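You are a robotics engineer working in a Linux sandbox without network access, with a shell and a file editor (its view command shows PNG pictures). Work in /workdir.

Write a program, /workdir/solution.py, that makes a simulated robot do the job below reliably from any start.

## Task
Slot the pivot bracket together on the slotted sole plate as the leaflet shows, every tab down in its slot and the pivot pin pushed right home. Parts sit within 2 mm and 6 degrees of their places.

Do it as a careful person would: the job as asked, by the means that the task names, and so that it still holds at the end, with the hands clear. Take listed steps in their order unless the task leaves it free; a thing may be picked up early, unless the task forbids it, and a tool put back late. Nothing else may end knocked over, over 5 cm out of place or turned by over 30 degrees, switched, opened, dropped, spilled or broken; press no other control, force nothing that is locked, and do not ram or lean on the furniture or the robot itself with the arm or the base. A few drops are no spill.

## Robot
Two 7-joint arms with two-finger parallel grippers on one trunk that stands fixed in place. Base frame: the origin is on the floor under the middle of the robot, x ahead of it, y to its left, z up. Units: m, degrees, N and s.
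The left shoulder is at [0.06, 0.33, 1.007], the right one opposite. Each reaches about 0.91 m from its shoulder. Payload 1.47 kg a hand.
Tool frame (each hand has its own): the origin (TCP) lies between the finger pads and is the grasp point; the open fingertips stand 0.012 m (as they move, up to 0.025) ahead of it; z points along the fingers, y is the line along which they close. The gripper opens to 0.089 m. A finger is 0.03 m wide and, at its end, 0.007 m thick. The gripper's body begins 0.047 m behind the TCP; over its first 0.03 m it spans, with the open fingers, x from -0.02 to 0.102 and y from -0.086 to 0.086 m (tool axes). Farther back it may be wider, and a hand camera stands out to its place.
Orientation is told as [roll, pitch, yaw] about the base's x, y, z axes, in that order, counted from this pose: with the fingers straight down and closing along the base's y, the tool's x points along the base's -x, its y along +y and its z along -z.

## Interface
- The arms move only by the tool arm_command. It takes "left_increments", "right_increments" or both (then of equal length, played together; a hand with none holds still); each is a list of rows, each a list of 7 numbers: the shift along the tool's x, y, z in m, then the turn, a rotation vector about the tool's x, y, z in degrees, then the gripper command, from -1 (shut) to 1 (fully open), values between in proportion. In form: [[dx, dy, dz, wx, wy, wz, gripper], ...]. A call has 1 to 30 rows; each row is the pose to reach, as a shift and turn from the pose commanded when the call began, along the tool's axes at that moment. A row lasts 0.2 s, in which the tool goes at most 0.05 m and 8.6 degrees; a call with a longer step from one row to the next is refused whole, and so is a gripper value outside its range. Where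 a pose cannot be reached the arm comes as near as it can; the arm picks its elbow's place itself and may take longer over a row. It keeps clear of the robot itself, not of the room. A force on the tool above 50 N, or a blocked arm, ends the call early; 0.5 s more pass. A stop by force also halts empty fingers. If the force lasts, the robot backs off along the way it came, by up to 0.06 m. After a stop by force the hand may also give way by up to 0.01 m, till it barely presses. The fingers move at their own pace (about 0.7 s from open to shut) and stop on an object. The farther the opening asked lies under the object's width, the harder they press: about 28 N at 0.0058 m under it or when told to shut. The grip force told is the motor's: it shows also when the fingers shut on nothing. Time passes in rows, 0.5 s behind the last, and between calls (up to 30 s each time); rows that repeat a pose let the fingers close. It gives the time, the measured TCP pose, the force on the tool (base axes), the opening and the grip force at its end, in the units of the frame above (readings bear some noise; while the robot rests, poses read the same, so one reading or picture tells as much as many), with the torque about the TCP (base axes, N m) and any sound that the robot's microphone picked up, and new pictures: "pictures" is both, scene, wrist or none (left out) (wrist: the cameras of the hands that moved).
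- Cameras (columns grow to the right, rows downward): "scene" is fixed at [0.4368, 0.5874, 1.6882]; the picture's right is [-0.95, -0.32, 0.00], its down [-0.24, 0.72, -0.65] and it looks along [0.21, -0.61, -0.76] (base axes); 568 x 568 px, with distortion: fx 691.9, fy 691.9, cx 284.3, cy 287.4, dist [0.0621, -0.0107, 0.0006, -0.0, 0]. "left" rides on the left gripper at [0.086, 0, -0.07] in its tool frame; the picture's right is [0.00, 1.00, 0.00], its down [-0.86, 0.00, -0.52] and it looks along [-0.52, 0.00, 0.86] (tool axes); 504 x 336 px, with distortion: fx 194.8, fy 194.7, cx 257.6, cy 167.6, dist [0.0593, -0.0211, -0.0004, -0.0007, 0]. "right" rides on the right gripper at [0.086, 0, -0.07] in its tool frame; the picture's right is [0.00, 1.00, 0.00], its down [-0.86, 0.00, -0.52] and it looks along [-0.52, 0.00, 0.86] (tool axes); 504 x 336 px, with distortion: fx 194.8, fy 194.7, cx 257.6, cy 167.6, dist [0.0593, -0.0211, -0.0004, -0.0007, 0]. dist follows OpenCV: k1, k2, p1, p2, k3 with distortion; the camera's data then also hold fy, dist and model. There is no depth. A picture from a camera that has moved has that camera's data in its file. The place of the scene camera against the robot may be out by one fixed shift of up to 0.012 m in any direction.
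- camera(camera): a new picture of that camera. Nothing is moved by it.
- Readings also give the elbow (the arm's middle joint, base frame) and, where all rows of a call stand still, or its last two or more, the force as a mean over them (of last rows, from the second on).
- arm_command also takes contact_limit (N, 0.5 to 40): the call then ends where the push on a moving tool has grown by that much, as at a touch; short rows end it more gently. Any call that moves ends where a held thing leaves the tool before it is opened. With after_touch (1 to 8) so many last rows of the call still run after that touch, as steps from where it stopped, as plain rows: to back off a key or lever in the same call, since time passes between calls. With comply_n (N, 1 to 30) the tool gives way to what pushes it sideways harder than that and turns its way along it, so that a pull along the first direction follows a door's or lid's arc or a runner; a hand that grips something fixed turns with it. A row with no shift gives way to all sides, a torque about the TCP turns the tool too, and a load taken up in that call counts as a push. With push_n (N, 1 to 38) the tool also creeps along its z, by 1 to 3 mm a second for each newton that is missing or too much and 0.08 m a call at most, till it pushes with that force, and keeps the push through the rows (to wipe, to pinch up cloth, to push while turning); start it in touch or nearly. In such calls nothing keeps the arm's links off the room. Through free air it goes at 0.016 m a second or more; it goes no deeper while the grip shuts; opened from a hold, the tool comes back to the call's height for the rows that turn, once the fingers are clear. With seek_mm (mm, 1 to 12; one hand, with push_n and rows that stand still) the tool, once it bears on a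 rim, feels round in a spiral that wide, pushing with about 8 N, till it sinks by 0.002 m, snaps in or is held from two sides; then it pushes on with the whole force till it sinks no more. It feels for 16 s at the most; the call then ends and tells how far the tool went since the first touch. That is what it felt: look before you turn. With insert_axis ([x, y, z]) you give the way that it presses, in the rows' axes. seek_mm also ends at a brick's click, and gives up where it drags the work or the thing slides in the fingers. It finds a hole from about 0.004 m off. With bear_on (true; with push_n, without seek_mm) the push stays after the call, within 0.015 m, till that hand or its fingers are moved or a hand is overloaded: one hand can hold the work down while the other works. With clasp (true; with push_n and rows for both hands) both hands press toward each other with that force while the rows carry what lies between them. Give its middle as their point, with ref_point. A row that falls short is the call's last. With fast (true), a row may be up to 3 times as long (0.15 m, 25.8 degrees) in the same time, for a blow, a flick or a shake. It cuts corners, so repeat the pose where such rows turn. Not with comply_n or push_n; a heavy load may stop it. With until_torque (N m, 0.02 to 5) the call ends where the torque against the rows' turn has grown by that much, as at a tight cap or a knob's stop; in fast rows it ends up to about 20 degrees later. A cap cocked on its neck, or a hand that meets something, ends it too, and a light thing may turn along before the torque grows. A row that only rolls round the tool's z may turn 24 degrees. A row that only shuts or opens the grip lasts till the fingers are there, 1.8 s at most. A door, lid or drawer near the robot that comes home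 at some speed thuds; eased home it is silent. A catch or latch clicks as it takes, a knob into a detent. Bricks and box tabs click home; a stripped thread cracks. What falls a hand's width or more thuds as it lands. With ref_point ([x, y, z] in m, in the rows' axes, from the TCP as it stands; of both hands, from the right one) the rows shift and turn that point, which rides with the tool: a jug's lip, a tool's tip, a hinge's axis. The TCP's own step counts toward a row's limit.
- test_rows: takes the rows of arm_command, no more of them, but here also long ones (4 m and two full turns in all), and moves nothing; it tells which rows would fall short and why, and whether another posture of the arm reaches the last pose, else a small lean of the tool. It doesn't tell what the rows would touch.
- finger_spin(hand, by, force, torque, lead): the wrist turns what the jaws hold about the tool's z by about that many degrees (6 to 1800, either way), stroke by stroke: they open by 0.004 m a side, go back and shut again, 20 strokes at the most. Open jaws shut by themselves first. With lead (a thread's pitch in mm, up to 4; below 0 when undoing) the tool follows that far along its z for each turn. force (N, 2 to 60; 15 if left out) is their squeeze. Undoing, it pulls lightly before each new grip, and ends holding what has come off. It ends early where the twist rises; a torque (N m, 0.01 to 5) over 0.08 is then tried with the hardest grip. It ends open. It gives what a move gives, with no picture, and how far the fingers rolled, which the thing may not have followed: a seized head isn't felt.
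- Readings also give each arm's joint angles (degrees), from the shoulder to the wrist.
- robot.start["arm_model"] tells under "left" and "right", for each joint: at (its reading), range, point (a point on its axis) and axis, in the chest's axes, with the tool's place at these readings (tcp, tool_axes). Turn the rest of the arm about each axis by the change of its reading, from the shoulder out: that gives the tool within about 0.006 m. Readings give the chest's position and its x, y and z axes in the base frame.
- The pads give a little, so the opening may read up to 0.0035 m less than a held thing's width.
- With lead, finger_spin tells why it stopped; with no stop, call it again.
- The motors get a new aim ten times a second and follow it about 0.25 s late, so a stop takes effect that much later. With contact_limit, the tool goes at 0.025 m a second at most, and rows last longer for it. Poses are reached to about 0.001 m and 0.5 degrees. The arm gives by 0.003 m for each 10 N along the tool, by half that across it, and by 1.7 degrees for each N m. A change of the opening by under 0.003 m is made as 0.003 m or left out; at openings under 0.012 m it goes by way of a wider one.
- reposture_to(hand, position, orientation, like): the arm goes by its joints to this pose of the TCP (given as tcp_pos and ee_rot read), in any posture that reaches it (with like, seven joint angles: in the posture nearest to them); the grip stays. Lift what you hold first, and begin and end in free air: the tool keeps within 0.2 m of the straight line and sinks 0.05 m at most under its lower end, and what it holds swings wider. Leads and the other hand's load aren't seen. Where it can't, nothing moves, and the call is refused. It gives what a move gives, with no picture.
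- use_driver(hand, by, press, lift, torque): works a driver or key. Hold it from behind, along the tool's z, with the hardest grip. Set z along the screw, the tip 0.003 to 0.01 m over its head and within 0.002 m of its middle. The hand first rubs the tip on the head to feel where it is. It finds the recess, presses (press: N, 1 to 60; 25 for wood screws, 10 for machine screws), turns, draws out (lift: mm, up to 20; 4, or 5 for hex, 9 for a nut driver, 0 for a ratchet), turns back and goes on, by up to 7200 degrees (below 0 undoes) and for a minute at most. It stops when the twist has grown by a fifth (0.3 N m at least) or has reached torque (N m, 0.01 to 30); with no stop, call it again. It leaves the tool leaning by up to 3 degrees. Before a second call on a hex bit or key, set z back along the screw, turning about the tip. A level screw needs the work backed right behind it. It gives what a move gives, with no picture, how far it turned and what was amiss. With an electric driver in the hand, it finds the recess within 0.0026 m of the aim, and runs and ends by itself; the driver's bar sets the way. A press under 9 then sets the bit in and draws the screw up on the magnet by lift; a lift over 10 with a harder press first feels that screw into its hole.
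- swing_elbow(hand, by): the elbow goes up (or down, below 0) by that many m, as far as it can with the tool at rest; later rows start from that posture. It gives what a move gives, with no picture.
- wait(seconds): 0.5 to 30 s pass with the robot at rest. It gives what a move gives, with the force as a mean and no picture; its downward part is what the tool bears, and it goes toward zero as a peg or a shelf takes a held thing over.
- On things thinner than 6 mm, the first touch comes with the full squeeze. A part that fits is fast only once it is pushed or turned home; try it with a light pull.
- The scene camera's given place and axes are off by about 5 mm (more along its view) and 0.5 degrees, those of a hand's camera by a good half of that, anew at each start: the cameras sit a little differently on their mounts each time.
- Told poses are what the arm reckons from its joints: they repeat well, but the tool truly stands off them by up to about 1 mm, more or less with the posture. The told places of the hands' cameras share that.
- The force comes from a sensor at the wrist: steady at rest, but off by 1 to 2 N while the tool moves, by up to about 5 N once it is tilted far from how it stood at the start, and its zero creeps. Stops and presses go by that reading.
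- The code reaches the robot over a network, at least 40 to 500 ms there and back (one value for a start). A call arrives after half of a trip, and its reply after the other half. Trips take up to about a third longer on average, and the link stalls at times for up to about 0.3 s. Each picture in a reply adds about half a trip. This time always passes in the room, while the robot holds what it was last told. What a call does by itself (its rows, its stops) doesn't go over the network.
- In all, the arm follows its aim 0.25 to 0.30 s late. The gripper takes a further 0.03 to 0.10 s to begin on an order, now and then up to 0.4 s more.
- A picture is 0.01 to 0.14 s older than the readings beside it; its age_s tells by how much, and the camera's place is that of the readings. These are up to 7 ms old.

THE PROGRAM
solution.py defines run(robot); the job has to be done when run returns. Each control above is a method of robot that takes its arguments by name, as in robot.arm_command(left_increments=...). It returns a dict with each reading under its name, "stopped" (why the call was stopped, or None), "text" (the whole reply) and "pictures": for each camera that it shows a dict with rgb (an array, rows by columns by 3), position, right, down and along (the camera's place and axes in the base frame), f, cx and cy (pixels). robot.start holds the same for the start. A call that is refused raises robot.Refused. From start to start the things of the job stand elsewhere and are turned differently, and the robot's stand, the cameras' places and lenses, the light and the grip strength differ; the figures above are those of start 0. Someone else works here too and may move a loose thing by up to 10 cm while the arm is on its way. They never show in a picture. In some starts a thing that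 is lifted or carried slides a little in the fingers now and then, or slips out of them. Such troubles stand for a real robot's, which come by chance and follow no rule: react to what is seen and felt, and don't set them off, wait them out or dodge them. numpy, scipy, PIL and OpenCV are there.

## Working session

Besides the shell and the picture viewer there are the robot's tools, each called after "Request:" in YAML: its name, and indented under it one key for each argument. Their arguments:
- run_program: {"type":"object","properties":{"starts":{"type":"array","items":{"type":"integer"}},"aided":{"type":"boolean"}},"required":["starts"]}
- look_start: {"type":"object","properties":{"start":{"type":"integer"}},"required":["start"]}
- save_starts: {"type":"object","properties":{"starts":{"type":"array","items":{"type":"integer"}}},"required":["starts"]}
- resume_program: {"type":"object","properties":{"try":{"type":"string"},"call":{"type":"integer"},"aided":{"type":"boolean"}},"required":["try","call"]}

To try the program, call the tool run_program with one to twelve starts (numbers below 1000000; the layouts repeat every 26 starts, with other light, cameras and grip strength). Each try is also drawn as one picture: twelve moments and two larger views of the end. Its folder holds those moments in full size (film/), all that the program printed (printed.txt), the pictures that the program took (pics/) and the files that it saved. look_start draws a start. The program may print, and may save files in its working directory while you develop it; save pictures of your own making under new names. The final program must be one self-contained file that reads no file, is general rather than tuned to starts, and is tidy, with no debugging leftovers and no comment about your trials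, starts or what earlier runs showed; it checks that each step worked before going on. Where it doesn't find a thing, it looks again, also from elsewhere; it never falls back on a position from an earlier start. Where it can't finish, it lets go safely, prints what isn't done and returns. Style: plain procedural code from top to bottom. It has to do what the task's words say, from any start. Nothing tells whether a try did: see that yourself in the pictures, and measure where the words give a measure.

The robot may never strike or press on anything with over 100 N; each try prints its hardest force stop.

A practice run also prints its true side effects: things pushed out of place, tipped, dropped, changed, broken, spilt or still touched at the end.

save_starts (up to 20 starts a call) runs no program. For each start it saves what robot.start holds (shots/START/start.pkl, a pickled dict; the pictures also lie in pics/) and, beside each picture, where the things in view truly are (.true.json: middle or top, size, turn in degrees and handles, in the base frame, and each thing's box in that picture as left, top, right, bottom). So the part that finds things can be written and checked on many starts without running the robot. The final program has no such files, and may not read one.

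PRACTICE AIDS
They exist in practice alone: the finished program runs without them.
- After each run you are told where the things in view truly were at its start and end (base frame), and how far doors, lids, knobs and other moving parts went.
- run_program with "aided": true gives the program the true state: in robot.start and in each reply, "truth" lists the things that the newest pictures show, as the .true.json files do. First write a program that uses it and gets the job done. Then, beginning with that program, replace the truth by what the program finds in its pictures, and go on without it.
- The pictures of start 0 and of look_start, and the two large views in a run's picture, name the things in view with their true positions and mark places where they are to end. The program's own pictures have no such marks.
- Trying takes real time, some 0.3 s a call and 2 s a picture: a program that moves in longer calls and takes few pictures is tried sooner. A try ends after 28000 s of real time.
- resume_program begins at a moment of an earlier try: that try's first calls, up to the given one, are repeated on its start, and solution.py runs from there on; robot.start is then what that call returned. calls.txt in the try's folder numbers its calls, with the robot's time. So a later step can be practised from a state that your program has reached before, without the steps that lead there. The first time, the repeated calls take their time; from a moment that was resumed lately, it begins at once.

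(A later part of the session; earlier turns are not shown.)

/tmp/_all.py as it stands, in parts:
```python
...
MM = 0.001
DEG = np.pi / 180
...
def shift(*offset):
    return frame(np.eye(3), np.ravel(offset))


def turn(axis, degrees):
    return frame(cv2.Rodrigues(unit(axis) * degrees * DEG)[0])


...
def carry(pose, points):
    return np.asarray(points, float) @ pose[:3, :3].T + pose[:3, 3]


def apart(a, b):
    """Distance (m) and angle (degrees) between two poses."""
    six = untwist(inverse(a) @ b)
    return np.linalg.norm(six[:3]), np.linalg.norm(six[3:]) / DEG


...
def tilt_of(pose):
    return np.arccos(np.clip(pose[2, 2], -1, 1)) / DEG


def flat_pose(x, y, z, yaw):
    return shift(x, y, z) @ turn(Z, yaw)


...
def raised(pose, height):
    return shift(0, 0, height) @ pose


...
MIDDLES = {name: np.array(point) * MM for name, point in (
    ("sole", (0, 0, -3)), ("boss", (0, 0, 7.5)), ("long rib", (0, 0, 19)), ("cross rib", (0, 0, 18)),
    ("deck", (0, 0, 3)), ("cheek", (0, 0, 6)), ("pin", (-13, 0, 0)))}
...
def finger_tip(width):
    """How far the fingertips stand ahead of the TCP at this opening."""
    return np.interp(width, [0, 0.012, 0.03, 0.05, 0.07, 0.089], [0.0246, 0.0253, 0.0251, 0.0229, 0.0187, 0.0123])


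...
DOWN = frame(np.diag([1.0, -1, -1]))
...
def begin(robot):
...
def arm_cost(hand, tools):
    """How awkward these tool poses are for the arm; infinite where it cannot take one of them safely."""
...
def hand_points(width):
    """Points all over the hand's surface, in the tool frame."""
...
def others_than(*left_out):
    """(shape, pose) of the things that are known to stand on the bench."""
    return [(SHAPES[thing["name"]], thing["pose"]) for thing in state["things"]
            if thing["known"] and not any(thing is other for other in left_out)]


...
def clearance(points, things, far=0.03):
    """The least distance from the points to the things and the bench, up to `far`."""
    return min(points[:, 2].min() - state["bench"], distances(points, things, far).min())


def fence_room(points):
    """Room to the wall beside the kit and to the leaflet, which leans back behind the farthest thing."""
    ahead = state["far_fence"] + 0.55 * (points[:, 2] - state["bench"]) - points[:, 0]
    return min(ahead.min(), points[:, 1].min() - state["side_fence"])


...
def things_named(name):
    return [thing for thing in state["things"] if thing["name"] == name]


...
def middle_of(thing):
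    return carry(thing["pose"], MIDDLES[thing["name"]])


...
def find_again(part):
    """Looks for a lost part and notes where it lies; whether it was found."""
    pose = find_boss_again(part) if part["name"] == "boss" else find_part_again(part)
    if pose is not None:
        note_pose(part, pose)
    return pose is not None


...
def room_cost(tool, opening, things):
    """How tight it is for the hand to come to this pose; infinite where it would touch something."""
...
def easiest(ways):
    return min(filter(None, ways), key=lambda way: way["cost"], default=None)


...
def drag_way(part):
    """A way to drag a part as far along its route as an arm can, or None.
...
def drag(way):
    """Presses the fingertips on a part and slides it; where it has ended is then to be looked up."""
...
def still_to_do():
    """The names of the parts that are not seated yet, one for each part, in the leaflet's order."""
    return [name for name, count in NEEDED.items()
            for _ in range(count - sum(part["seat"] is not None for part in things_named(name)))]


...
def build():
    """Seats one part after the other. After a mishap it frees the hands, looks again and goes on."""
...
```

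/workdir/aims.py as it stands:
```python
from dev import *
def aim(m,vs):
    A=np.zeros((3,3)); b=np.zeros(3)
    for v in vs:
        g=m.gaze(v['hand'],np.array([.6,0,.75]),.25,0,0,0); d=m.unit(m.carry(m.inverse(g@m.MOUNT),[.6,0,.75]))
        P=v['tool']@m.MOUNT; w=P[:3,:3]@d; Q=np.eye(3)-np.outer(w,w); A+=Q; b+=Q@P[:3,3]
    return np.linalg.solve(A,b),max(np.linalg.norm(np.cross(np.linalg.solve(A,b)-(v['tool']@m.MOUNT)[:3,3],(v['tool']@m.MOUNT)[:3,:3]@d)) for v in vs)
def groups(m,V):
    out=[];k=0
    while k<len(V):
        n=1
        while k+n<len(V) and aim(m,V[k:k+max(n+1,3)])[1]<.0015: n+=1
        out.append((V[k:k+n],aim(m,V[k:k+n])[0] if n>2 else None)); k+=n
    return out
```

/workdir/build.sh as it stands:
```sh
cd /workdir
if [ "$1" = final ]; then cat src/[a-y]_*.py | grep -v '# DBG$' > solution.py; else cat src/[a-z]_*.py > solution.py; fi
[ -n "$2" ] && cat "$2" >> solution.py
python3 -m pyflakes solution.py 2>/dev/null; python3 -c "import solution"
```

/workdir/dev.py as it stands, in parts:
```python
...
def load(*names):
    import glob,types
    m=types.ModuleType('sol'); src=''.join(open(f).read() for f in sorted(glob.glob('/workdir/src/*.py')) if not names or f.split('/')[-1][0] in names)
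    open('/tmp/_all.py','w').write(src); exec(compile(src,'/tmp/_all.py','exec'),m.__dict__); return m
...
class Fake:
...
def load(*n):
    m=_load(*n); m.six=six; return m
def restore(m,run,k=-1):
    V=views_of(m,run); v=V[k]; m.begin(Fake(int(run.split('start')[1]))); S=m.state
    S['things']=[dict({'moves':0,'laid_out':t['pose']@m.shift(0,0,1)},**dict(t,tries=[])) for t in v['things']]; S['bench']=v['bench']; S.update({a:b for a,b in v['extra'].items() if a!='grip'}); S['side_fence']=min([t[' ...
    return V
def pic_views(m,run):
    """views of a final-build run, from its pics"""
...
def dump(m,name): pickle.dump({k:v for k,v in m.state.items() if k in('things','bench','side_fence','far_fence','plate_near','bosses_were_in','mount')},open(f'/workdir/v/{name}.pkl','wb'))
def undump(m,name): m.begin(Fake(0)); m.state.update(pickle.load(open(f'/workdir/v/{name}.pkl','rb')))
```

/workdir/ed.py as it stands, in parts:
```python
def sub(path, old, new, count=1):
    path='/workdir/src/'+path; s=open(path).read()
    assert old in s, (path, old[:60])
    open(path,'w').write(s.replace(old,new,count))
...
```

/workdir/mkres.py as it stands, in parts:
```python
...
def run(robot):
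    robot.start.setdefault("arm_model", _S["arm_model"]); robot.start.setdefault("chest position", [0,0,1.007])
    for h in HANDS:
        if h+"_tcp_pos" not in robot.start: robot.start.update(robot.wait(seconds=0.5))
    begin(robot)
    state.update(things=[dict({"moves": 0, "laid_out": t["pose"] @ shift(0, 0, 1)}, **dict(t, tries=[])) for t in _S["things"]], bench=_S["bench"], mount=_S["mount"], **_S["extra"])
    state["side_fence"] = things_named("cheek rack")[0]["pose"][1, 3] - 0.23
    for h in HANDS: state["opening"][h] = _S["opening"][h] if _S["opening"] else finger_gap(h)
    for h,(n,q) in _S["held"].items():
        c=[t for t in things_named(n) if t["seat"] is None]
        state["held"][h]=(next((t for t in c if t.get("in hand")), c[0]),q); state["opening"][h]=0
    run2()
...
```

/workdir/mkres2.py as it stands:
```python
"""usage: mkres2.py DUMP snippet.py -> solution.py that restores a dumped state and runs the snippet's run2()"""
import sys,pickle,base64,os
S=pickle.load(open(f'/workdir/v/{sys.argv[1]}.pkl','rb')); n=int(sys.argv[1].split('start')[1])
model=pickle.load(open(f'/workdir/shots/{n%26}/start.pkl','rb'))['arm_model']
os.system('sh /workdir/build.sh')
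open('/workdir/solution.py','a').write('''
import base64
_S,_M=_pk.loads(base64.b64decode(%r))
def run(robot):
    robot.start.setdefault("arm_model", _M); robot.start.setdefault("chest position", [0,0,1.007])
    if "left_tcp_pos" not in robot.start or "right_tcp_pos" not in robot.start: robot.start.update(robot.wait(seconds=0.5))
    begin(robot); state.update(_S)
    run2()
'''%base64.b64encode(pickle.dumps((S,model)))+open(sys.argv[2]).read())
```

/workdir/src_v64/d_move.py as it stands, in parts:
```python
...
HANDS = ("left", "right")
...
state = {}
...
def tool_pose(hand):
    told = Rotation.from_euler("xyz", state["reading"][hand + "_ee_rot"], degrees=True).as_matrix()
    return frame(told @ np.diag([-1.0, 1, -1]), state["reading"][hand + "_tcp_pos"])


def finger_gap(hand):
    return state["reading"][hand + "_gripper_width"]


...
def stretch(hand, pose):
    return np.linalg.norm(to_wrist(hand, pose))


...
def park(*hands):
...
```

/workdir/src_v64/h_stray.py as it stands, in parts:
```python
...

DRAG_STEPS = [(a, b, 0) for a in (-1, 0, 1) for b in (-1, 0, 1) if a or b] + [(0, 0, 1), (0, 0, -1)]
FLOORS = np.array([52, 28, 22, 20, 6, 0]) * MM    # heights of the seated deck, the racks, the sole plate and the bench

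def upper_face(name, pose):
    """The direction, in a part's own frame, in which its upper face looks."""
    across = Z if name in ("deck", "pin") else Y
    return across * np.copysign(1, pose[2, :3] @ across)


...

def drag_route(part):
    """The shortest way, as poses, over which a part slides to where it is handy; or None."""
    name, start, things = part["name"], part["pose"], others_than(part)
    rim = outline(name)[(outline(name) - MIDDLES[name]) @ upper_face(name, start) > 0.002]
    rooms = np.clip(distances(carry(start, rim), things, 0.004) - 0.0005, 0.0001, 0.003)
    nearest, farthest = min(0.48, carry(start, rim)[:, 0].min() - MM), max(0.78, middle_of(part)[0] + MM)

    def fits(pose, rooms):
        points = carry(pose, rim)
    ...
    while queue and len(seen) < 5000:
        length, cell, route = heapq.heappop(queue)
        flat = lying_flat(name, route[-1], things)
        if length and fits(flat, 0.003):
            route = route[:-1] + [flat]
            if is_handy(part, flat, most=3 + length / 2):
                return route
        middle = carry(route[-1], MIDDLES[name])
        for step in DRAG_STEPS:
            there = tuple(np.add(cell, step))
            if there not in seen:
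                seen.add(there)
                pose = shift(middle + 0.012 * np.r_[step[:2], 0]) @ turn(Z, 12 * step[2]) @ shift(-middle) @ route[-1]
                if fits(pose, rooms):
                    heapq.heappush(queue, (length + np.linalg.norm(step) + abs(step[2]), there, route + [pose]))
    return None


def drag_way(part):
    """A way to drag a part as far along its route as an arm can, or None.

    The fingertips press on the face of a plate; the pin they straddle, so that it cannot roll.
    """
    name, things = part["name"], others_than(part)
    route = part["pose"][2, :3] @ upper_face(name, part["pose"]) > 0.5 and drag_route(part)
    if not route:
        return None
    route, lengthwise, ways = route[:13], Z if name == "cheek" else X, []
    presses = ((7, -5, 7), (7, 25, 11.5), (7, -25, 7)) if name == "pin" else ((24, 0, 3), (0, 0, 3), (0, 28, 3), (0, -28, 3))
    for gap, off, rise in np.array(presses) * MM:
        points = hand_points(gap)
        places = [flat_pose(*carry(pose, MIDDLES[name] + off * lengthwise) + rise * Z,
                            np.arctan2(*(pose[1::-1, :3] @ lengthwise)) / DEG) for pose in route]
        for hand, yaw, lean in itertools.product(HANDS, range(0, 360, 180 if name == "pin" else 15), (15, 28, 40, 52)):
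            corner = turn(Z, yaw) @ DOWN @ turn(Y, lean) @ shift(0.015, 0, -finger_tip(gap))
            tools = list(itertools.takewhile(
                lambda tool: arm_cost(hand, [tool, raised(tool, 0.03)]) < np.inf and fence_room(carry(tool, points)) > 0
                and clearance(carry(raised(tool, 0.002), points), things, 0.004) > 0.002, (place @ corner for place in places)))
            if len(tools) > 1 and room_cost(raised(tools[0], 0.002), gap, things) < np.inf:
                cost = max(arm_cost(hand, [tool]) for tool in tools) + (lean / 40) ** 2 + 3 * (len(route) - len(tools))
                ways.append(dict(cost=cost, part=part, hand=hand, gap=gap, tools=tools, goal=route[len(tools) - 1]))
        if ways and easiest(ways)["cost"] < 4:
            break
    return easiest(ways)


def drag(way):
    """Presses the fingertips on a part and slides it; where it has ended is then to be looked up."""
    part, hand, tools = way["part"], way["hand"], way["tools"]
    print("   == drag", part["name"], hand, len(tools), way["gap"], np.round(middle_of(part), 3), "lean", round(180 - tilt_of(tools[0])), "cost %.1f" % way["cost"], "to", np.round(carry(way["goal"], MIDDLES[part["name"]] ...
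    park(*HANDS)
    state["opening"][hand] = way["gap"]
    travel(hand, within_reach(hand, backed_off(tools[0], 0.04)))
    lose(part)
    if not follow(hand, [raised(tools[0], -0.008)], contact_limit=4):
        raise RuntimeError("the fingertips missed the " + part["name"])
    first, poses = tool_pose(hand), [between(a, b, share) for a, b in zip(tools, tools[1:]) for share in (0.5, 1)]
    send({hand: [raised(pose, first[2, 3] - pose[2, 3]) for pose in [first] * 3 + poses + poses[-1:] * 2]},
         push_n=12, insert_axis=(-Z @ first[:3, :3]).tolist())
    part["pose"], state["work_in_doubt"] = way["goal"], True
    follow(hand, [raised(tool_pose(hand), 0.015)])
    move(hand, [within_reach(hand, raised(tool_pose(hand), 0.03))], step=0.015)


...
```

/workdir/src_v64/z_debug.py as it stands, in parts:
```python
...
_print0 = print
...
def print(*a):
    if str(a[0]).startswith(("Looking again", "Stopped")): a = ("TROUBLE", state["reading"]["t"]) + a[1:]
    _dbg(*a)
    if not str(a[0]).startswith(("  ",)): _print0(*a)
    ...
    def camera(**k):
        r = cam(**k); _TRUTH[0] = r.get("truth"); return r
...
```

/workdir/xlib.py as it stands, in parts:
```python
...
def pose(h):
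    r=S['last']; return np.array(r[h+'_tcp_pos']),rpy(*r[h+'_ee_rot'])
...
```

View /workdir/v/a.png

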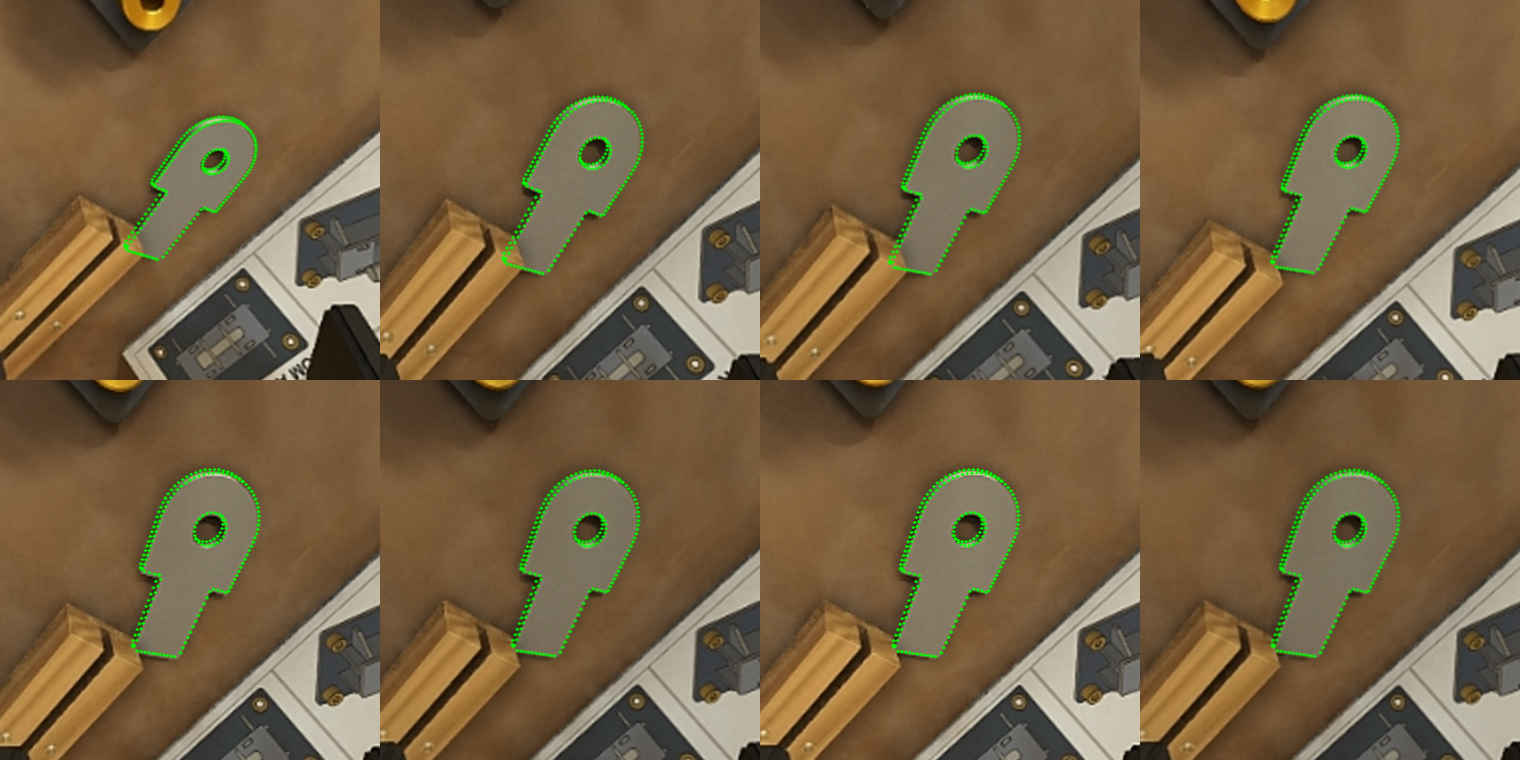

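```bash
cd /workdir && cat src/z_debug.py | head -60 | cut -c1-200; sed -n '/^def follow/,/^def swing/p' src/d_move.py | head -70 | cut -c1-180; tail -2 runs/064_start354/calls.txt; cat > cont.py <<'E'
def run2():
    global send
    c = things_named("cheek")[1]; c["moves"] = 0
    send0 = send
    def send1(paths, **options):
        h = next(iter(paths)); a = tool_pose(h)
        r = send0(paths, **options)
        if "push_n" in options or "contact_limit" in options:
            _print0(options.get("push_n"), len(paths[h]), "asked", np.round((paths[h][-1] - a)[:3, 3] * 1000, 1), "got", np.round((tool_pose(h) - a)[:3, 3] * 1000, 1), "turned", round(apart(a, tool_pose(h))[1], 1), "tip", np.round(carry(tool_pose(h), [-.015, 0, finger_tip(finger_gap(h))]) * 1000, 1), "F", state["reading"][h + "_force"], "stretch", round(stretch(h, tool_pose(h)), 3), r)
            if "push_n" in options:
                _print0(state["reading"]["text"][:500]); state["robot"].camera(camera=h); state["robot"].camera(camera="scene")
        return r
    send = send1
    way = drag_way(c); a = middle_of(c)
    drag(way)
    find_again(c)
    _print0("asked", np.round(carry(way["goal"], MIDDLES["cheek"]) - a, 3), "got", np.round(middle_of(c) - a, 3))
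    park(*HANDS)
E
python3 mkres2.py 064_start354 cont.py
```

```text
# ---- development only
import pickle as _pk, time as _tm
_LOG = []
_send0, _look0 = send, look
_print0 = print
_F = []
def _dbg(*a):
    if not _F: _F.append(open("log.txt", "w"))
    _print0(*a, file=_F[0], flush=True)
def print(*a):
    if str(a[0]).startswith(("Looking again", "Stopped")): a = ("TROUBLE", state["reading"]["t"]) + a[1:]
    _dbg(*a)
    if not str(a[0]).startswith(("  ",)): _print0(*a)
def six(a, b):
    return np.round(untwist(inverse(a) @ b) / [MM, MM, MM, DEG, DEG, DEG], 2)
np.set_printoptions(suppress=True, linewidth=200)
def send(paths, **o):
    aim = 1 if __import__("sys")._getframe(2).f_code.co_name == "nudge" else None
    try: r = _send0(paths, **o)
    except RuntimeError:
        _dbg("      LOST", state["reading"]["t"], state["reading"]["stopped"], state["reading"].get("heard"), [(p["name"], np.round(held_pose(h)[:3, 3], 3)) for h, (p, q) in state["held"].items()]); r
    R = state["reading"]
    for h, p in paths.items() if aim is None or r else ():
        e = (tool_pose(h)[:3, 3] - p[-1][:3, 3]) * 1e3
        _dbg("      %6.1f %s n%d %s e%s a%.1f F%s T%s w%.1f q7 %d el%.2f s%.3f q6 %d %s %s %s" % (R["t"], h[0], len(p), np.round(p[-1][:3, 3], 3), np.round(e, 1), apart(tool_pose(h), p[-1])[1], R[h + 
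              R[h + "_joint angles"][6], R[h + "_elbow"][1], stretch(h, p[-1]), R[h + "_joint angles"][5], "pred %d %.2f" % (lambda b, e: (b, e[1]))(*wrist_and_elbow(h, within_reach(h, p[-1]))), {k: v
    for k in R:
        if not k.startswith(("left_", "right_", "chest")) and k not in ("t", "text", "stopped", "pictures", "truth") and "joints allow" not in k + str(R[k]) and "so far" not in k: _dbg("         >>", 
    return r
def look(hand):
    v = _look0(hand)
    d = {k: v[k] for k in ("pose", "tool", "hand", "f", "c", "dist")}
    d.update(rgb=v["rgb"].astype(np.uint8), t=state["reading"]["t"], gap=finger_gap(hand), bench=state["bench"], things=[dict(t, **{"in hand": any(t is p for p, _ in state["held"].values())}) for t in
             opening=dict(state["opening"]), held={h: (p["name"], q) for h, (p, q) in state["held"].items()}, truth=_TRUTH[0],
             extra={k: (dict(state[k]) if k == "grip" else state[k]) for k in ("grip", "far_fence", "side_fence", "plate_near", "bosses_were_in")})
    _dbg("      look #%d %s" % (len(_LOG), hand)); _LOG.append(0)
    with open("views.pkl", "ab") as f: _pk.dump(d, f)
    return v
_TRUTH = [None]
_begin0 = begin
def begin(robot):
    _begin0(robot)
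    cam = robot.camera
    def camera(**k):
        r = cam(**k); _TRUTH[0] = r.get("truth"); return r
    try: robot.camera = camera
    except Exception as e: _dbg("no wrap", e)
_send1 = send
def send(paths, **o):
    before = {h: (state["reading"][h + "_joint angles"], tool_pose(h)) for h in paths}
    r = _send1(paths, **o)
    if __import__("sys")._getframe(1).f_code.co_name != "nudge":
        with open("moves.pkl", "ab") as f:
            for h, p in paths.items(): _pk.dump(dict(hand=h, q0=before[h][0], t0=before[h][1], poses=p, q1=state["reading"][h + "_joint angles"], t1=tool_pose(h), elbow=state["reading"][h + "_elbow"],
    return r
def follow(hand, corners, step=0.035, **options):
    """Goes through the poses in straight lines. Returns why it stopped early, or None."""
    poses = rows_through(hand, corners, step)
    limit = min(state["side_fence"] + ELBOW_ROOM - 0.017, state["reading"][hand + "_elbow"][1] - 0.005)
    while poses:
        count = rows_off_wall(hand, poses[:30], limit)
        if not count:
            state["reading"] = state["robot"].swing_elbow(hand=hand, by=0.12)
            print("   elbow swung", state["reading"]["t"], state["reading"][hand + "_elbow"], state["reading"]["stopped"])  # DBG
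            count = rows_off_wall(hand, poses[:30], limit)
        if not count:
            return "the elbow would meet the wall"
        distance, angle = apart(tool_pose(hand), poses[0])
        stopped = "fell behind" if distance > 0.049 or angle > 8.5 else send({hand: poses[:count]}, **options)
        if stopped:
            return stopped
        poses = poses[count:]
    return None


def set_fingers(openings):
    state["opening"].update(openings)
    return send({hand: [tool_pose(hand)] * 2 for hand in openings})


def look(hand):
    """A picture of the hand's camera, placed by the tool's pose and the camera's mount."""
    view = make_view(state["robot"].camera(camera=hand)["pictures"][hand])
    tool = tool_pose(hand)
    view.update(hand=hand, tool=tool, pose=tool @ state["mount"][hand])
    mask_lumps(view, tool, gripper_lumps(finger_gap(hand))[:7])
    return view


# ---------------------------------------------------------------- keeping clear

def hand_points(width):
    """Points all over the hand's surface, in the tool frame."""
    key = "hand %d" % round(width / MM)
    if key not in state:
        points = []
        for lump in gripper_lumps(width):
            for a, b, c in lump[ConvexHull(lump).simplices]:
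                count = int(max(np.linalg.norm([b - a, c - a, c - b], axis=1)) / 0.004) + 1
                u, v = np.array([(i, j) for i in range(count + 1) for j in range(count + 1 - i)]).T / count
                points.append(a + u[:, None] * (b - a) + v[:, None] * (c - a))
        points = np.vstack(points)
        spacing = np.where(points[:, 2:] > -0.02, 0.003, np.where(points[:, 2:] > -0.13, 0.006, 0.02))
        state[key] = points[np.unique(np.c_[np.round(points / spacing), spacing], axis=0, return_index=True)[1]]
    return state[key]


def others_than(*left_out):
    """(shape, pose) of the things that are known to stand on the bench."""
    return [(SHAPES[thing["name"]], thing["pose"]) for thing in state["things"]
            if thing["known"] and not any(thing is other for other in left_out)]


def distances(points, things, far):
    """How far each point is from the nearest of the things, up to `far`."""
    least = np.full(len(points), far)
    low = np.flatnonzero(points[:, 2] < max([pose[2, 3] for _, pose in things], default=0) + 0.06 + far)
    for shape, pose in things:
        near = low[np.abs(points[low, :2] - pose[:2, 3]).max(1) < 0.135 + far]
        for body in shape if len(near) else ():
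            local = carry(inverse(pose @ body["place"]), points[near]) / MM
            boxed = np.clip(local, body["low"], body["high"])
            cells = np.round((boxed[:, :2] - body["corner"]) / CELL).astype(int)
            beside = body["distance"][cells[:, 1], cells[:, 0]]
            least[near] = np.minimum(least[near], np.hypot(np.linalg.norm(local - boxed, axis=1), beside) * MM)
786 1514.9 s arm_command
787 1518.3 s reposture_to
```

Request:
resume_program:
  try: "064_start354"
  call: 787

```text
start 354: the program ran to its end; ended at 1584 s after 28 calls; force stops 0; side effects: none; picture: runs/065_start354/film.png
truly, at the start (base frame, m): slotted sole plate middle [0.712, -0.048, 0.743], turned -96.0 degrees; long rib middle [0.71, 0.195, 0.771], turned -90.0 degrees; sloped cross rib middle [0.61, 0.195, 0.769], turned -90.0 degrees; round-topped cheek plate middle [0.765, -0.247, 0.799], turned -90.0 degrees; long rib middle [0.76, 0.195, 0.771], turned -90.0 degrees; sloped cross rib middle [0.66, 0.195, 0.769], turned -90.0 degrees; round-topped cheek plate middle [0.765, -0.333, 0.799], turned -90.0 degrees; narrow deck plate middle [0.67, -0.29, 0.765], turned -90.0 degrees; threaded weld boss middle [0.551, 0.01, 0.75], turned -37.0 degrees; threaded weld boss middle [0.596, 0.077, 0.75], turned 7.0 degrees; threaded weld boss middle [0.823, -0.157, 0.75], turned 102.0 degrees; threaded weld boss middle [0.547, -0.079, 0.75], turned -30.0 degrees; pivot pin middle [0.584, -0.29, 0.764], turned 0.0 degrees; blue stop pin middle [0.587, 0.516, 0.768], turned -90.0 degrees; orange star knob middle [0.57, 0.585, 0.754], turned 0.0 degrees; blue stop pin middle [0.587, 0.46, 0.768], turned -90.0 degrees
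truly, at the end (base frame, m): slotted sole plate middle [0.656, -0.02, 0.743], turned -96.0 degrees; long rib middle [0.633, -0.018, 0.766], turned -96.0 degrees; sloped cross rib middle [0.65, -0.08, 0.763], turned -6.0 degrees; round-topped cheek plate middle [0.779, -0.154, 0.742], turned 21.0 degrees; long rib middle [0.678, -0.023, 0.766], turned -96.0 degrees; sloped cross rib middle [0.661, 0.04, 0.763], turned -6.0 degrees; round-topped cheek plate middle [0.654, -0.04, 0.795], turned -6.0 degrees; narrow deck plate middle [0.655, -0.02, 0.789], turned -96.0 degrees; threaded weld boss middle [0.716, 0.066, 0.751], turned -30.0 degrees; threaded weld boss middle [0.613, 0.077, 0.751], turned -9.0 degrees; threaded weld boss middle [0.699, -0.116, 0.751], turned 66.0 degrees; threaded weld boss middle [0.595, -0.107, 0.751], turned -21.0 degrees; pivot pin middle [0.584, -0.29, 0.764], turned 0.0 degrees; blue stop pin middle [0.587, 0.404, 0.768], turned -90.0 degrees; blue stop pin middle [0.643, 0.404, 0.768], turned -90.0 degrees; short frame tube middle [0.76, 0.401, 0.752], turned 0.0 degrees
None 2 asked [ -0.6   0.  -47.5] got [ -0.9  -0.7 -40.5] turned 0.5 tip [ 785.5 -165.2  744.6] F [-0.6, -0.6, 0.8] stretch 0.616 stopped in row 2 (right hand): the force on the tool changed by as much as was asked; the commanded pose now lies on the row's line, as far along as the tool got
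12 9 asked [-12.   14.3   0. ] got [-8.8 14.8  0. ] turned 12.2 tip [ 777.2 -151.9  744.6] F [-2.5, -0.8, 12.2] stretch 0.609 None
t: 1530.1
left_tcp_pos: [0.4397, 0.3602, 0.99]
left_ee_rot: [0.2, 0.0, -175.4]
left_force: [0.0, 0.6, 0.7]
left_mean force: [-0.02, 0.45, 0.73]
left_torque: [-0.08, -0.02, 0.01]
left_gripper_width: 0.0888
left_gripper_force: 0.0
left_joint angles: [-4.0, -17.8, -0.5, 131.3, 0.0, 66.6, 0.1]
left_elbow: [0.0201, 0.328, 1.302]
right_tcp_pos: [0.7846, -0.1495, 0.7728]
right_ee_rot: [0.0, 15.4, -162.3]
right_force: [-2.5, -0.8, 12.2]
right_mean force: [-2.13, -0.47, 12.09]
right_torque: [-0.13, -0.04
asked [-0.012  0.012 -0.   ] got [-0.009  0.013  0.001]
```

```bash
cd /workdir && export OMP_NUM_THREADS=1 && grep -n "def add_thing" -A6 src/e_find.py && cat > q.py <<'E'
from ed import sub
import re
sub('h_stray.py','''DRAG_STEPS = [(a, b, 0) for a in (-1, 0, 1) for b in (-1, 0, 1) if a or b] + [(0, 0, 1), (0, 0, -1)]
''','''SLIDING = [(a, b, 0) for a in (-1, 0, 1) for b in (-1, 0, 1) if a or b]
TURNING = SLIDING + [(0, 0, 1), (0, 0, -1)]
# How the fingertips press on a part: their gap, how far along it and how high over its middle (mm), and the hand's yaws on it.
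CLOSE_PRESSES = [(gap, off, 3, range(0, 360, 15)) for gap, off in ((24, 0), (0, 0), (0, 28), (0, -28))]
WIDE_PRESSES = [(72, 0, 3, (80, 90, 100, 260, 270, 280))]
PIN_PRESSES = [(7, off, rise, (0, 180)) for off, rise in ((-5, 7), (25, 11.5), (-25, 7))]
''')
sub('h_stray.py','def drag_route(part):','def drag_route(part, steps):')
sub('h_stray.py','for step in DRAG_STEPS:','for step in steps:')
s=open('src/h_stray.py').read()
a=s.index('def drag_way(part):'); b=s.index('def drag(way):')
s=s[:a]+'''def way_along(part, route, presses):
    """A way to drag a part as far along this route as an arm can, or None."""
    name, things = part["name"], others_than(part)
    route, lengthwise, ways = route[:13], Z if name == "cheek" else X, []
    for *lengths, yaws in presses:
        gap, off, rise = np.array(lengths) * MM
        points = hand_points(gap)
        places = [flat_pose(*carry(pose, MIDDLES[name] + off * lengthwise) + rise * Z,
                            np.arctan2(*(pose[1::-1, :3] @ lengthwise)) / DEG) for pose in route]
        for hand, yaw, lean in itertools.product(HANDS, yaws, (15, 28, 40, 52)):
            corner = turn(Z, yaw) @ DOWN @ turn(Y, lean) @ shift(0.015, 0, -finger_tip(gap))
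            tools = list(itertools.takewhile(
                lambda tool: arm_cost(hand, [tool, raised(tool, 0.03)]) < np.inf and fence_room(carry(tool, points)) > 0
                and clearance(carry(raised(tool, 0.002), points), things, 0.004) > 0.002, (place @ corner for place in places)))
            if len(tools) > 1 and room_cost(raised(tools[0], 0.002), gap, things) < np.inf:
                cost = max(arm_cost(hand, [tool]) for tool in tools) + (lean / 40) ** 2 + 3 * (len(route) - len(tools))
                ways.append(dict(cost=cost, part=part, hand=hand, gap=gap, tools=tools, goal=route[len(tools) - 1]))
        if ways and easiest(ways)["cost"] < 4:
            break
    return easiest(ways)


def drag_way(part):
    """The easiest way to drag a part toward where it is handy, or None; a manner that was used before costs more.

    The fingertips press on the face of a plate, and turn it well only when they stand far apart along it.
    The pin they straddle, so that it cannot roll.
    """
    name, ways = part["name"], []
    if part["pose"][2, :3] @ upper_face(name, part["pose"]) < 0.5:
        return None
    sliding, turning = drag_route(part, SLIDING), drag_route(part, TURNING)
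    close, wide = (PIN_PRESSES, []) if name == "pin" else (CLOSE_PRESSES, WIDE_PRESSES)
    for manner, (route, presses, extra) in enumerate(((sliding, close, 0), (turning, wide, 0), (turning, close, 6))):
        way = route and way_along(part, route, presses)
        if way:
            ways.append(dict(way, manner=manner, cost=way["cost"] + extra + 2 * part["drags"].count(manner)))
    return easiest(ways)


'''+s[b:]
s=s.replace('''    park(*HANDS)
    state["opening"][hand] = way["gap"]
''','''    part["drags"].append(way["manner"])
    park(*HANDS)
    state["opening"][hand] = way["gap"]
''')
open('src/h_stray.py','w').write(s)
E
python3 q.py; grep -n "tries=\[\]" src/*.py
```

```text
21:def add_thing(name, pose):
22-    """Notes a thing. It is not `known` while it is held or lost, and `astray` once it had to be found again."""
23-    state["things"].append(dict(name=name, pose=pose, laid_out=pose, seat=None, known=True, astray=False, tries=[], moves=0))
24-    return state["things"][-1]
25-
26-
27-def put_sole(pose):
src/e_find.py:23:    state["things"].append(dict(name=name, pose=pose, laid_out=pose, seat=None, known=True, astray=False, tries=[], moves=0))
```

```bash
cd /workdir && export OMP_NUM_THREADS=1 && sed -i 's/astray=False, tries=\[\], moves=0))/astray=False,\n                                tries=[], drags=[], moves=0))/' src/e_find.py && sed -i "s/m.state.update(pickle.load(open(f'\/workdir\/v\/{name}.pkl','rb')))/&; [t.setdefault('drags',[]) for t in m.state['things']]/; s/dict({'moves':0,/dict({'drags':[],'moves':0,/" dev.py && sed -i 's/dict({"moves": 0,/dict({"drags": [], "moves": 0,/' mkres.py && cat > q.py <<'E'
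from aims import *
import time
m=load(*'abcdefghy'); m.print=lambda *a,**k:None
undump(m,'064_start354'); S=m.state; c1=m.things_named('cheek')[1]
poses=pickle.load(open('v/p354.pkl','rb'))
for P in (poses[0],poses[4],poses[-1]):
  c1['pose']=P
  for drags in ([],[0,0],[1,1]):
    c1['drags']=drags; t=time.time(); w=m.drag_way(c1); mid=m.middle_of(c1)
    print(drags,w and (w['manner'],round(w['cost'],1),w['hand'],len(w['tools']),w['gap'],round(180-m.tilt_of(w['tools'][0])),np.round((m.carry(w['goal'],m.MIDDLES['cheek'])-mid)*1000),round(m.apart(w['goal'],c1['pose'])[1])),round(time.time()-t))
c1['drags']=[]; dump(m,'064_start354')
E
python3 q.py
```

```text
[] (0, np.float64(0.5), 'right', 6, np.float64(0.024), 28, array([-48.,  24.,  -1.]), 1) 1
[0, 0] (0, np.float64(4.5), 'right', 6, np.float64(0.024), 28, array([-48.,  24.,  -1.]), 1) 1
[1, 1] (0, np.float64(0.5), 'right', 6, np.float64(0.024), 28, array([-48.,  24.,  -1.]), 1) 1
[] (1, np.float64(0.4), 'right', 2, np.float64(0.07200000000000001), 15, array([ 0.,  0., -0.]), 12) 2
[0, 0] (1, np.float64(0.4), 'right', 2, np.float64(0.07200000000000001), 15, array([ 0.,  0., -0.]), 12) 2
[1, 1] (0, np.float64(0.5), 'right', 7, np.float64(0.024), 28, array([-12.,  72.,  -0.]), 1) 2
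[] (1, np.float64(0.4), 'right', 3, np.float64(0.07200000000000001), 15, array([-12.,  12.,  -0.]), 12) 2
[0, 0] (1, np.float64(0.4), 'right', 3, np.float64(0.07200000000000001), 15, array([-12.,  12.,  -0.]), 12) 2
[1, 1] (0, np.float64(0.5), 'right', 7, np.float64(0.024), 28, array([-12.,  72.,  -0.]), 1) 2
```

```bash
cd /workdir && cat > cont.py <<'E'
def run2():
    c = things_named("cheek")[1]; c["moves"] = 0
    def yaw(p): return round(np.arctan2(p[1, 2], p[0, 2]) / DEG)
    for k in range(3):
        a, P = middle_of(c), c["pose"]
        spun = lambda d: [shift(a) @ turn(Z, d * n) @ shift(-a) @ P for n in range(3)]
        way = drag_way(c) if k == 0 else way_along(c, spun(12 if k == 1 else -12), WIDE_PRESSES)
        if not way: _print0("no way"); continue
        way.setdefault("manner", 1)
        drag(way); find_again(c)
        _print0(way["manner"], "asked", np.round(carry(way["goal"], MIDDLES["cheek"]) - a, 3), yaw(way["goal"]) - yaw(P), "got", np.round(middle_of(c) - a, 3), yaw(c["pose"]) - yaw(P))
    c["drags"] = []
    build(); park(*HANDS); _print0(still_to_do())
E
python3 mkres2.py 064_start354 cont.py
```

```text
(no output)
```

Request:
resume_program:
  try: "064_start354"
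  call: 787

```text
start 354: the program ran to its end; ended at 1997 s after 259 calls; force stops 0; side effects: none; picture: runs/066_start354/film.png
truly, at the start (base frame, m): slotted sole plate middle [0.712, -0.048, 0.743], turned -96.0 degrees; long rib middle [0.71, 0.195, 0.771], turned -90.0 degrees; sloped cross rib middle [0.61, 0.195, 0.769], turned -90.0 degrees; round-topped cheek plate middle [0.765, -0.247, 0.799], turned -90.0 degrees; long rib middle [0.76, 0.195, 0.771], turned -90.0 degrees; sloped cross rib middle [0.66, 0.195, 0.769], turned -90.0 degrees; round-topped cheek plate middle [0.765, -0.333, 0.799], turned -90.0 degrees; narrow deck plate middle [0.67, -0.29, 0.765], turned -90.0 degrees; threaded weld boss middle [0.551, 0.01, 0.75], turned -37.0 degrees; threaded weld boss middle [0.596, 0.077, 0.75], turned 7.0 degrees; threaded weld boss middle [0.823, -0.157, 0.75], turned 102.0 degrees; threaded weld boss middle [0.547, -0.079, 0.75], turned -30.0 degrees; pivot pin middle [0.584, -0.29, 0.764], turned 0.0 degrees; blue stop pin middle [0.587, 0.516, 0.768], turned -90.0 degrees; orange star knob middle [0.57, 0.585, 0.754], turned 0.0 degrees; blue stop pin middle [0.587, 0.46, 0.768], turned -90.0 degrees
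truly, at the end (base frame, m): slotted sole plate middle [0.656, -0.02, 0.743], turned -96.0 degrees; long rib middle [0.633, -0.018, 0.766], turned -96.0 degrees; sloped cross rib middle [0.65, -0.08, 0.763], turned -6.0 degrees; round-topped cheek plate middle [0.658, 0.001, 0.795], turned -6.0 degrees; long rib middle [0.678, -0.022, 0.766], turned -96.0 degrees; sloped cross rib middle [0.662, 0.04, 0.763], turned -6.0 degrees; round-topped cheek plate middle [0.654, -0.039, 0.795], turned -5.0 degrees; narrow deck plate middle [0.656, -0.02, 0.789], turned -96.0 degrees; threaded weld boss middle [0.716, 0.066, 0.751], turned -30.0 degrees; threaded weld boss middle [0.613, 0.077, 0.751], turned -9.0 degrees; threaded weld boss middle [0.699, -0.116, 0.751], turned 66.0 degrees; threaded weld boss middle [0.595, -0.107, 0.751], turned -21.0 degrees; pivot pin middle [0.656, -0.02, 0.821], turned -6.0 degrees; blue stop pin middle [0.587, 0.404, 0.768], turned -90.0 degrees; blue stop pin middle [0.643, 0.404, 0.768], turned -90.0 degrees; short frame tube middle [0.76, 0.401, 0.752], turned 0.0 degrees
1 asked [-0.012  0.012 -0.   ] 12 got [-0.012  0.013  0.   ] 11
1 asked [-0.  0.  0.] 24 got [ 0.001 -0.001 -0.   ] 18
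1 asked [-0. -0.  0.] -24 got [-0.     0.001  0.   ] -22
[]
```

```bash
cd /workdir && export OMP_NUM_THREADS=1 && grep -v "s arm_command$\|s camera$\|s reposture_to$" runs/064_start360/calls.txt | head -5 | cut -c1-250; cat > q.py <<'E'
from aims import *
m=load(*'abcdefghy'); m.print=lambda *a,**k:None
m.begin(Fake(0))
for run,a,b in (('064_start360',20,330),):
    V=pic_views(m,run)
    for vs,p in groups(m,[v for v in V if a<v['call']<b]): print(vs[0]['call'],len(vs),vs[0]['hand'][0],np.round((p if p is not None else vs[0]['tool'][:3,3])*1000).astype(int),end='; ')
E
python3 q.py
```

```text
23 1 r [ 756 -141  921]; 25 1 r [ 578 -116  920]; 28 1 r [697 -45 900]; 33 1 r [ 664 -138  900]; 36 1 r [704 -52 901]; 38 1 r [ 731 -136  900]; 44 1 l [731 -24 901]; 46 1 l [650 -61 901]; 49 1 l [718 -25 900]; 51 1 l [ 682 -105  901]; 57 1 l [561   6 821]; 89 1 r [579 -42 823]; 127 1 l [594 -24 872]; 130 1 l [660   8 866]; 134 4 r [641 -55 756]; 149 1 l [569  95 824]; 160 1 l [608  43 794]; 174 1 l [606  43 823]; 180 1 l [726  77 825]; 190 1 l [708  25 794]; 209 1 r [ 715 -160  858]; 211 1 l [708  24 778]; 282 1 r [ 703 -109  842]; 284 1 l [707  27 790]; 285 1 l [707  27 790]; 302 1 r [ 702 -111  828]; 304 1 l [702  27 775]; 308 1 r [ 696 -106  864]; 311 1 l [702  26 805]; 
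```

```bash
cd /workdir && cat > q.py <<'E'
import cv2,numpy as np,glob
ims=[]
for n in (180,190,211,209,282,285,302,304):
    p=glob.glob(f'runs/064_start360/pics/{n}_*.png')[0]; im=cv2.imread(p)
    im=cv2.resize(im[90:270,160:350] if 'left' in p else im[40:220,160:350],None,fx=2,fy=2,interpolation=cv2.INTER_CUBIC); cv2.putText(im,p.split('/')[-1],(4,20),0,.6,(0,255,255),2); ims.append(im)
cv2.imwrite('v/a.png',np.vstack([np.hstack(ims[k:k+4]) for k in (0,4)]))
E
python3 q.py
```

```text
(no output)
```

View /workdir/v/a.png

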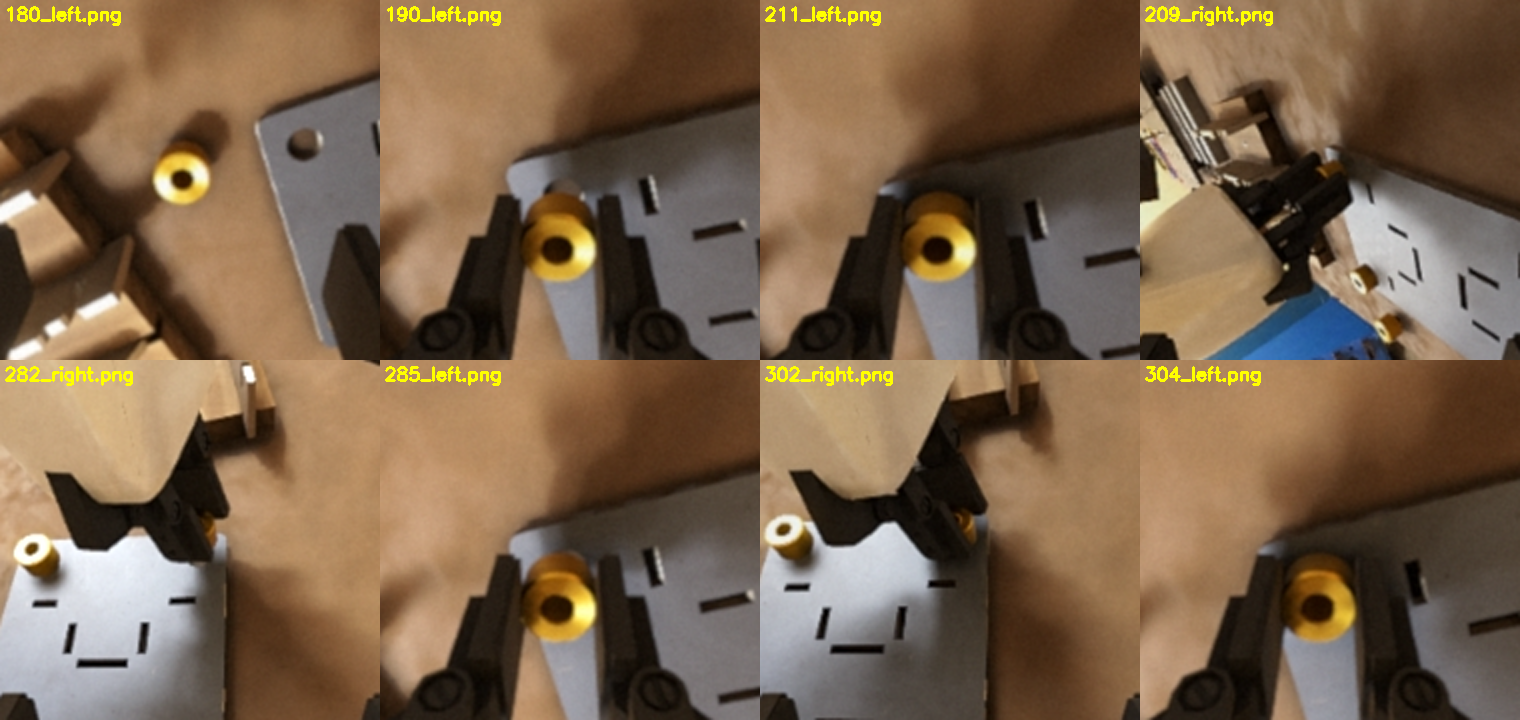

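```bash
cd /workdir && sh build.sh
```

```text
(no output)
```

Request:
run_program:
  starts: [360,356,350]

```text
start 360: the program ran to its end; ended at 1092 s after 642 calls; force stops 0; side effects: none; picture: runs/067_start360/film.png
truly, at the start (base frame, m): slotted sole plate middle [0.738, -0.084, 0.743], turned -81.0 degrees; long rib middle [0.71, 0.195, 0.771], turned -90.0 degrees; sloped cross rib middle [0.61, 0.195, 0.769], turned -90.0 degrees; round-topped cheek plate middle [0.765, -0.247, 0.799], turned -90.0 degrees; long rib middle [0.76, 0.195, 0.771], turned -90.0 degrees; sloped cross rib middle [0.66, 0.195, 0.769], turned -90.0 degrees; round-topped cheek plate middle [0.765, -0.333, 0.799], turned -90.0 degrees; narrow deck plate middle [0.67, -0.29, 0.765], turned -90.0 degrees; threaded weld boss middle [0.579, -0.042, 0.75], turned -128.0 degrees; threaded weld boss middle [0.56, 0.006, 0.75], turned -3.0 degrees; threaded weld boss middle [0.866, -0.152, 0.75], turned 0.0 degrees; threaded weld boss middle [0.728, 0.076, 0.75], turned -176.0 degrees; pivot pin middle [0.584, -0.29, 0.764], turned 0.0 degrees; blue stop pin middle [0.587, 0.516, 0.768], turned -90.0 degrees; blue stop pin middle [0.587, 0.46, 0.768], turned -90.0 degrees; orange star knob middle [0.57, 0.585, 0.754], turned 0.0 degrees
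truly, at the end (base frame, m): slotted sole plate middle [0.641, -0.057, 0.743], turned -101.0 degrees; long rib middle [0.619, -0.052, 0.766], turned -101.0 degrees; sloped cross rib middle [0.63, -0.116, 0.763], turned -11.0 degrees; round-topped cheek plate middle [0.646, -0.036, 0.795], turned 169.0 degrees; long rib middle [0.663, -0.061, 0.766], turned -101.0 degrees; sloped cross rib middle [0.653, 0.002, 0.763], turned -11.0 degrees; round-topped cheek plate middle [0.637, -0.075, 0.795], turned -11.0 degrees; narrow deck plate middle [0.642, -0.056, 0.789], turned -101.0 degrees; threaded weld boss middle [0.607, 0.044, 0.751], turned -137.0 degrees; threaded weld boss middle [0.573, -0.137, 0.751], turned 0.0 degrees; threaded weld boss middle [0.675, -0.157, 0.751], turned -56.0 degrees; threaded weld boss middle [0.71, 0.024, 0.751], turned -171.0 degrees; pivot pin middle [0.641, -0.056, 0.821], turned -12.0 degrees; short frame tube middle [0.76, 0.401, 0.752], turned 0.0 degrees
The bracket is together.

start 356: the program ran to its end; ended at 1440 s after 878 calls; force stops 0; side effects: none; picture: runs/067_start356/film.png
truly, at the start (base frame, m): slotted sole plate middle [0.7, -0.016, 0.743], turned -91.0 degrees; long rib middle [0.71, 0.195, 0.771], turned -90.0 degrees; sloped cross rib middle [0.61, 0.195, 0.769], turned -90.0 degrees; round-topped cheek plate middle [0.765, -0.247, 0.799], turned -90.0 degrees; long rib middle [0.76, 0.195, 0.771], turned -90.0 degrees; sloped cross rib middle [0.66, 0.195, 0.769], turned -90.0 degrees; round-topped cheek plate middle [0.765, -0.333, 0.799], turned -90.0 degrees; narrow deck plate middle [0.67, -0.29, 0.765], turned -90.0 degrees; threaded weld boss middle [0.558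, 0.162, 0.75], turned -43.0 degrees; threaded weld boss middle [0.583, -0.07, 0.75], turned 179.0 degrees; threaded weld boss middle [0.815, -0.166, 0.75], turned 11.0 degrees; threaded weld boss middle [0.817, -0.33, 0.75], turned 44.0 degrees; pivot pin middle [0.584, -0.29, 0.764], turned 0.0 degrees; blue stop pin middle [0.587, 0.404, 0.768], turned -90.0 degrees; blue stop pin middle [0.643, 0.404, 0.768], turned -90.0 degrees; blue stop pin middle [0.587, 0.46, 0.768], turned -90.0 degrees
truly, at the end (base frame, m): slotted sole plate middle [0.644, -0.015, 0.743], turned -91.0 degrees; long rib middle [0.621, -0.015, 0.766], turned -91.0 degrees; sloped cross rib middle [0.643, -0.075, 0.763], turned -1.0 degrees; round-topped cheek plate middle [0.644, 0.006, 0.795], turned 179.0 degrees; long rib middle [0.666, -0.015, 0.766], turned -91.0 degrees; sloped cross rib middle [0.644, 0.045, 0.763], turned -1.0 degrees; round-topped cheek plate middle [0.643, -0.034, 0.795], turned -1.0 degrees; narrow deck plate middle [0.644, -0.015, 0.789], turned -91.0 degrees; threaded weld boss middle [0.593, 0.077, 0.751], turned -72.0 degrees; threaded weld boss middle [0.59, -0.107, 0.751], turned -172.0 degrees; threaded weld boss middle [0.697, 0.076, 0.751], turned 24.0 degrees; threaded weld boss middle [0.694, -0.108, 0.751], turned 65.0 degrees; pivot pin middle [0.644, -0.015, 0.821], turned -1.0 degrees; short frame tube middle [0.76, 0.401, 0.752], turned 0.0 degrees
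TROUBLE 288.5 a part slipped out of the fingers
TROUBLE 760.8 a part slipped out of the fingers
TROUBLE 881.7 a part slipped out of the fingers
TROUBLE 1113.3 the cheek is not where it was
The bracket is together.

start 350: the program ran to its end; ended at 1395 s after 772 calls; force stops 0; side effects: none; picture: runs/067_start350/film.png
truly, at the start (base frame, m): slotted sole plate middle [0.706, -0.028, 0.743], turned -107.0 degrees; long rib middle [0.71, 0.195, 0.771], turned -90.0 degrees; sloped cross rib middle [0.61, 0.195, 0.769], turned -90.0 degrees; round-topped cheek plate middle [0.765, -0.247, 0.799], turned -90.0 degrees; long rib middle [0.76, 0.195, 0.771], turned -90.0 degrees; sloped cross rib middle [0.66, 0.195, 0.769], turned -90.0 degrees; round-topped cheek plate middle [0.765, -0.333, 0.799], turned -90.0 degrees; narrow deck plate middle [0.67, -0.29, 0.765], turned -90.0 degrees; threaded weld boss middle [0.851, 0.026, 0.75], turned -90.0 degrees; threaded weld boss middle [0.567, 0.225, 0.75], turned 13.0 degrees; threaded weld boss middle [0.546, 0.044, 0.75], turned 4.0 degrees; threaded weld boss middle [0.616, -0.183, 0.75], turned 82.0 degrees; pivot pin middle [0.584, -0.29, 0.764], turned 0.0 degrees; orange star knob middle [0.57, 0.585, 0.754], turned 0.0 degrees; blue stop pin middle [0.587, 0.516, 0.768], turned -90.0 degrees; red spacer block middle [0.575, 0.684, 0.75], turned -90.0 degrees
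truly, at the end (base frame, m): slotted sole plate middle [0.63, -0.03, 0.743], turned -108.0 degrees; long rib middle [0.608, -0.023, 0.766], turned -108.0 degrees; sloped cross rib middle [0.611, -0.087, 0.763], turned -18.0 degrees; round-topped cheek plate middle [0.636, -0.011, 0.795], turned 162.0 degrees; long rib middle [0.651, -0.037, 0.766], turned -108.0 degrees; sloped cross rib middle [0.648, 0.027, 0.763], turned -18.0 degrees; round-topped cheek plate middle [0.624, -0.049, 0.795], turned -18.0 degrees; narrow deck plate middle [0.63, -0.03, 0.789], turned -108.0 degrees; threaded weld boss middle [0.707, 0.041, 0.751], turned 80.0 degrees; threaded weld boss middle [0.608, 0.073, 0.751], turned -48.0 degrees; threaded weld boss middle [0.552, -0.103, 0.751], turned -18.0 degrees; threaded weld boss middle [0.651, -0.134, 0.751], turned 82.0 degrees; pivot pin middle [0.63, -0.03, 0.821], turned -18.0 degrees; blue stop pin middle [0.643, 0.404, 0.768], turned -90.0 degrees; short frame tube middle [0.76, 0.401, 0.752], turned 0.0 degrees; short frame tube middle [0.76, 0.463, 0.752], turned 0.0 degrees
TROUBLE 229.2 a part slipped out of the fingers
TROUBLE 411.3 the fingers missed the boss
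The bracket is together.
```

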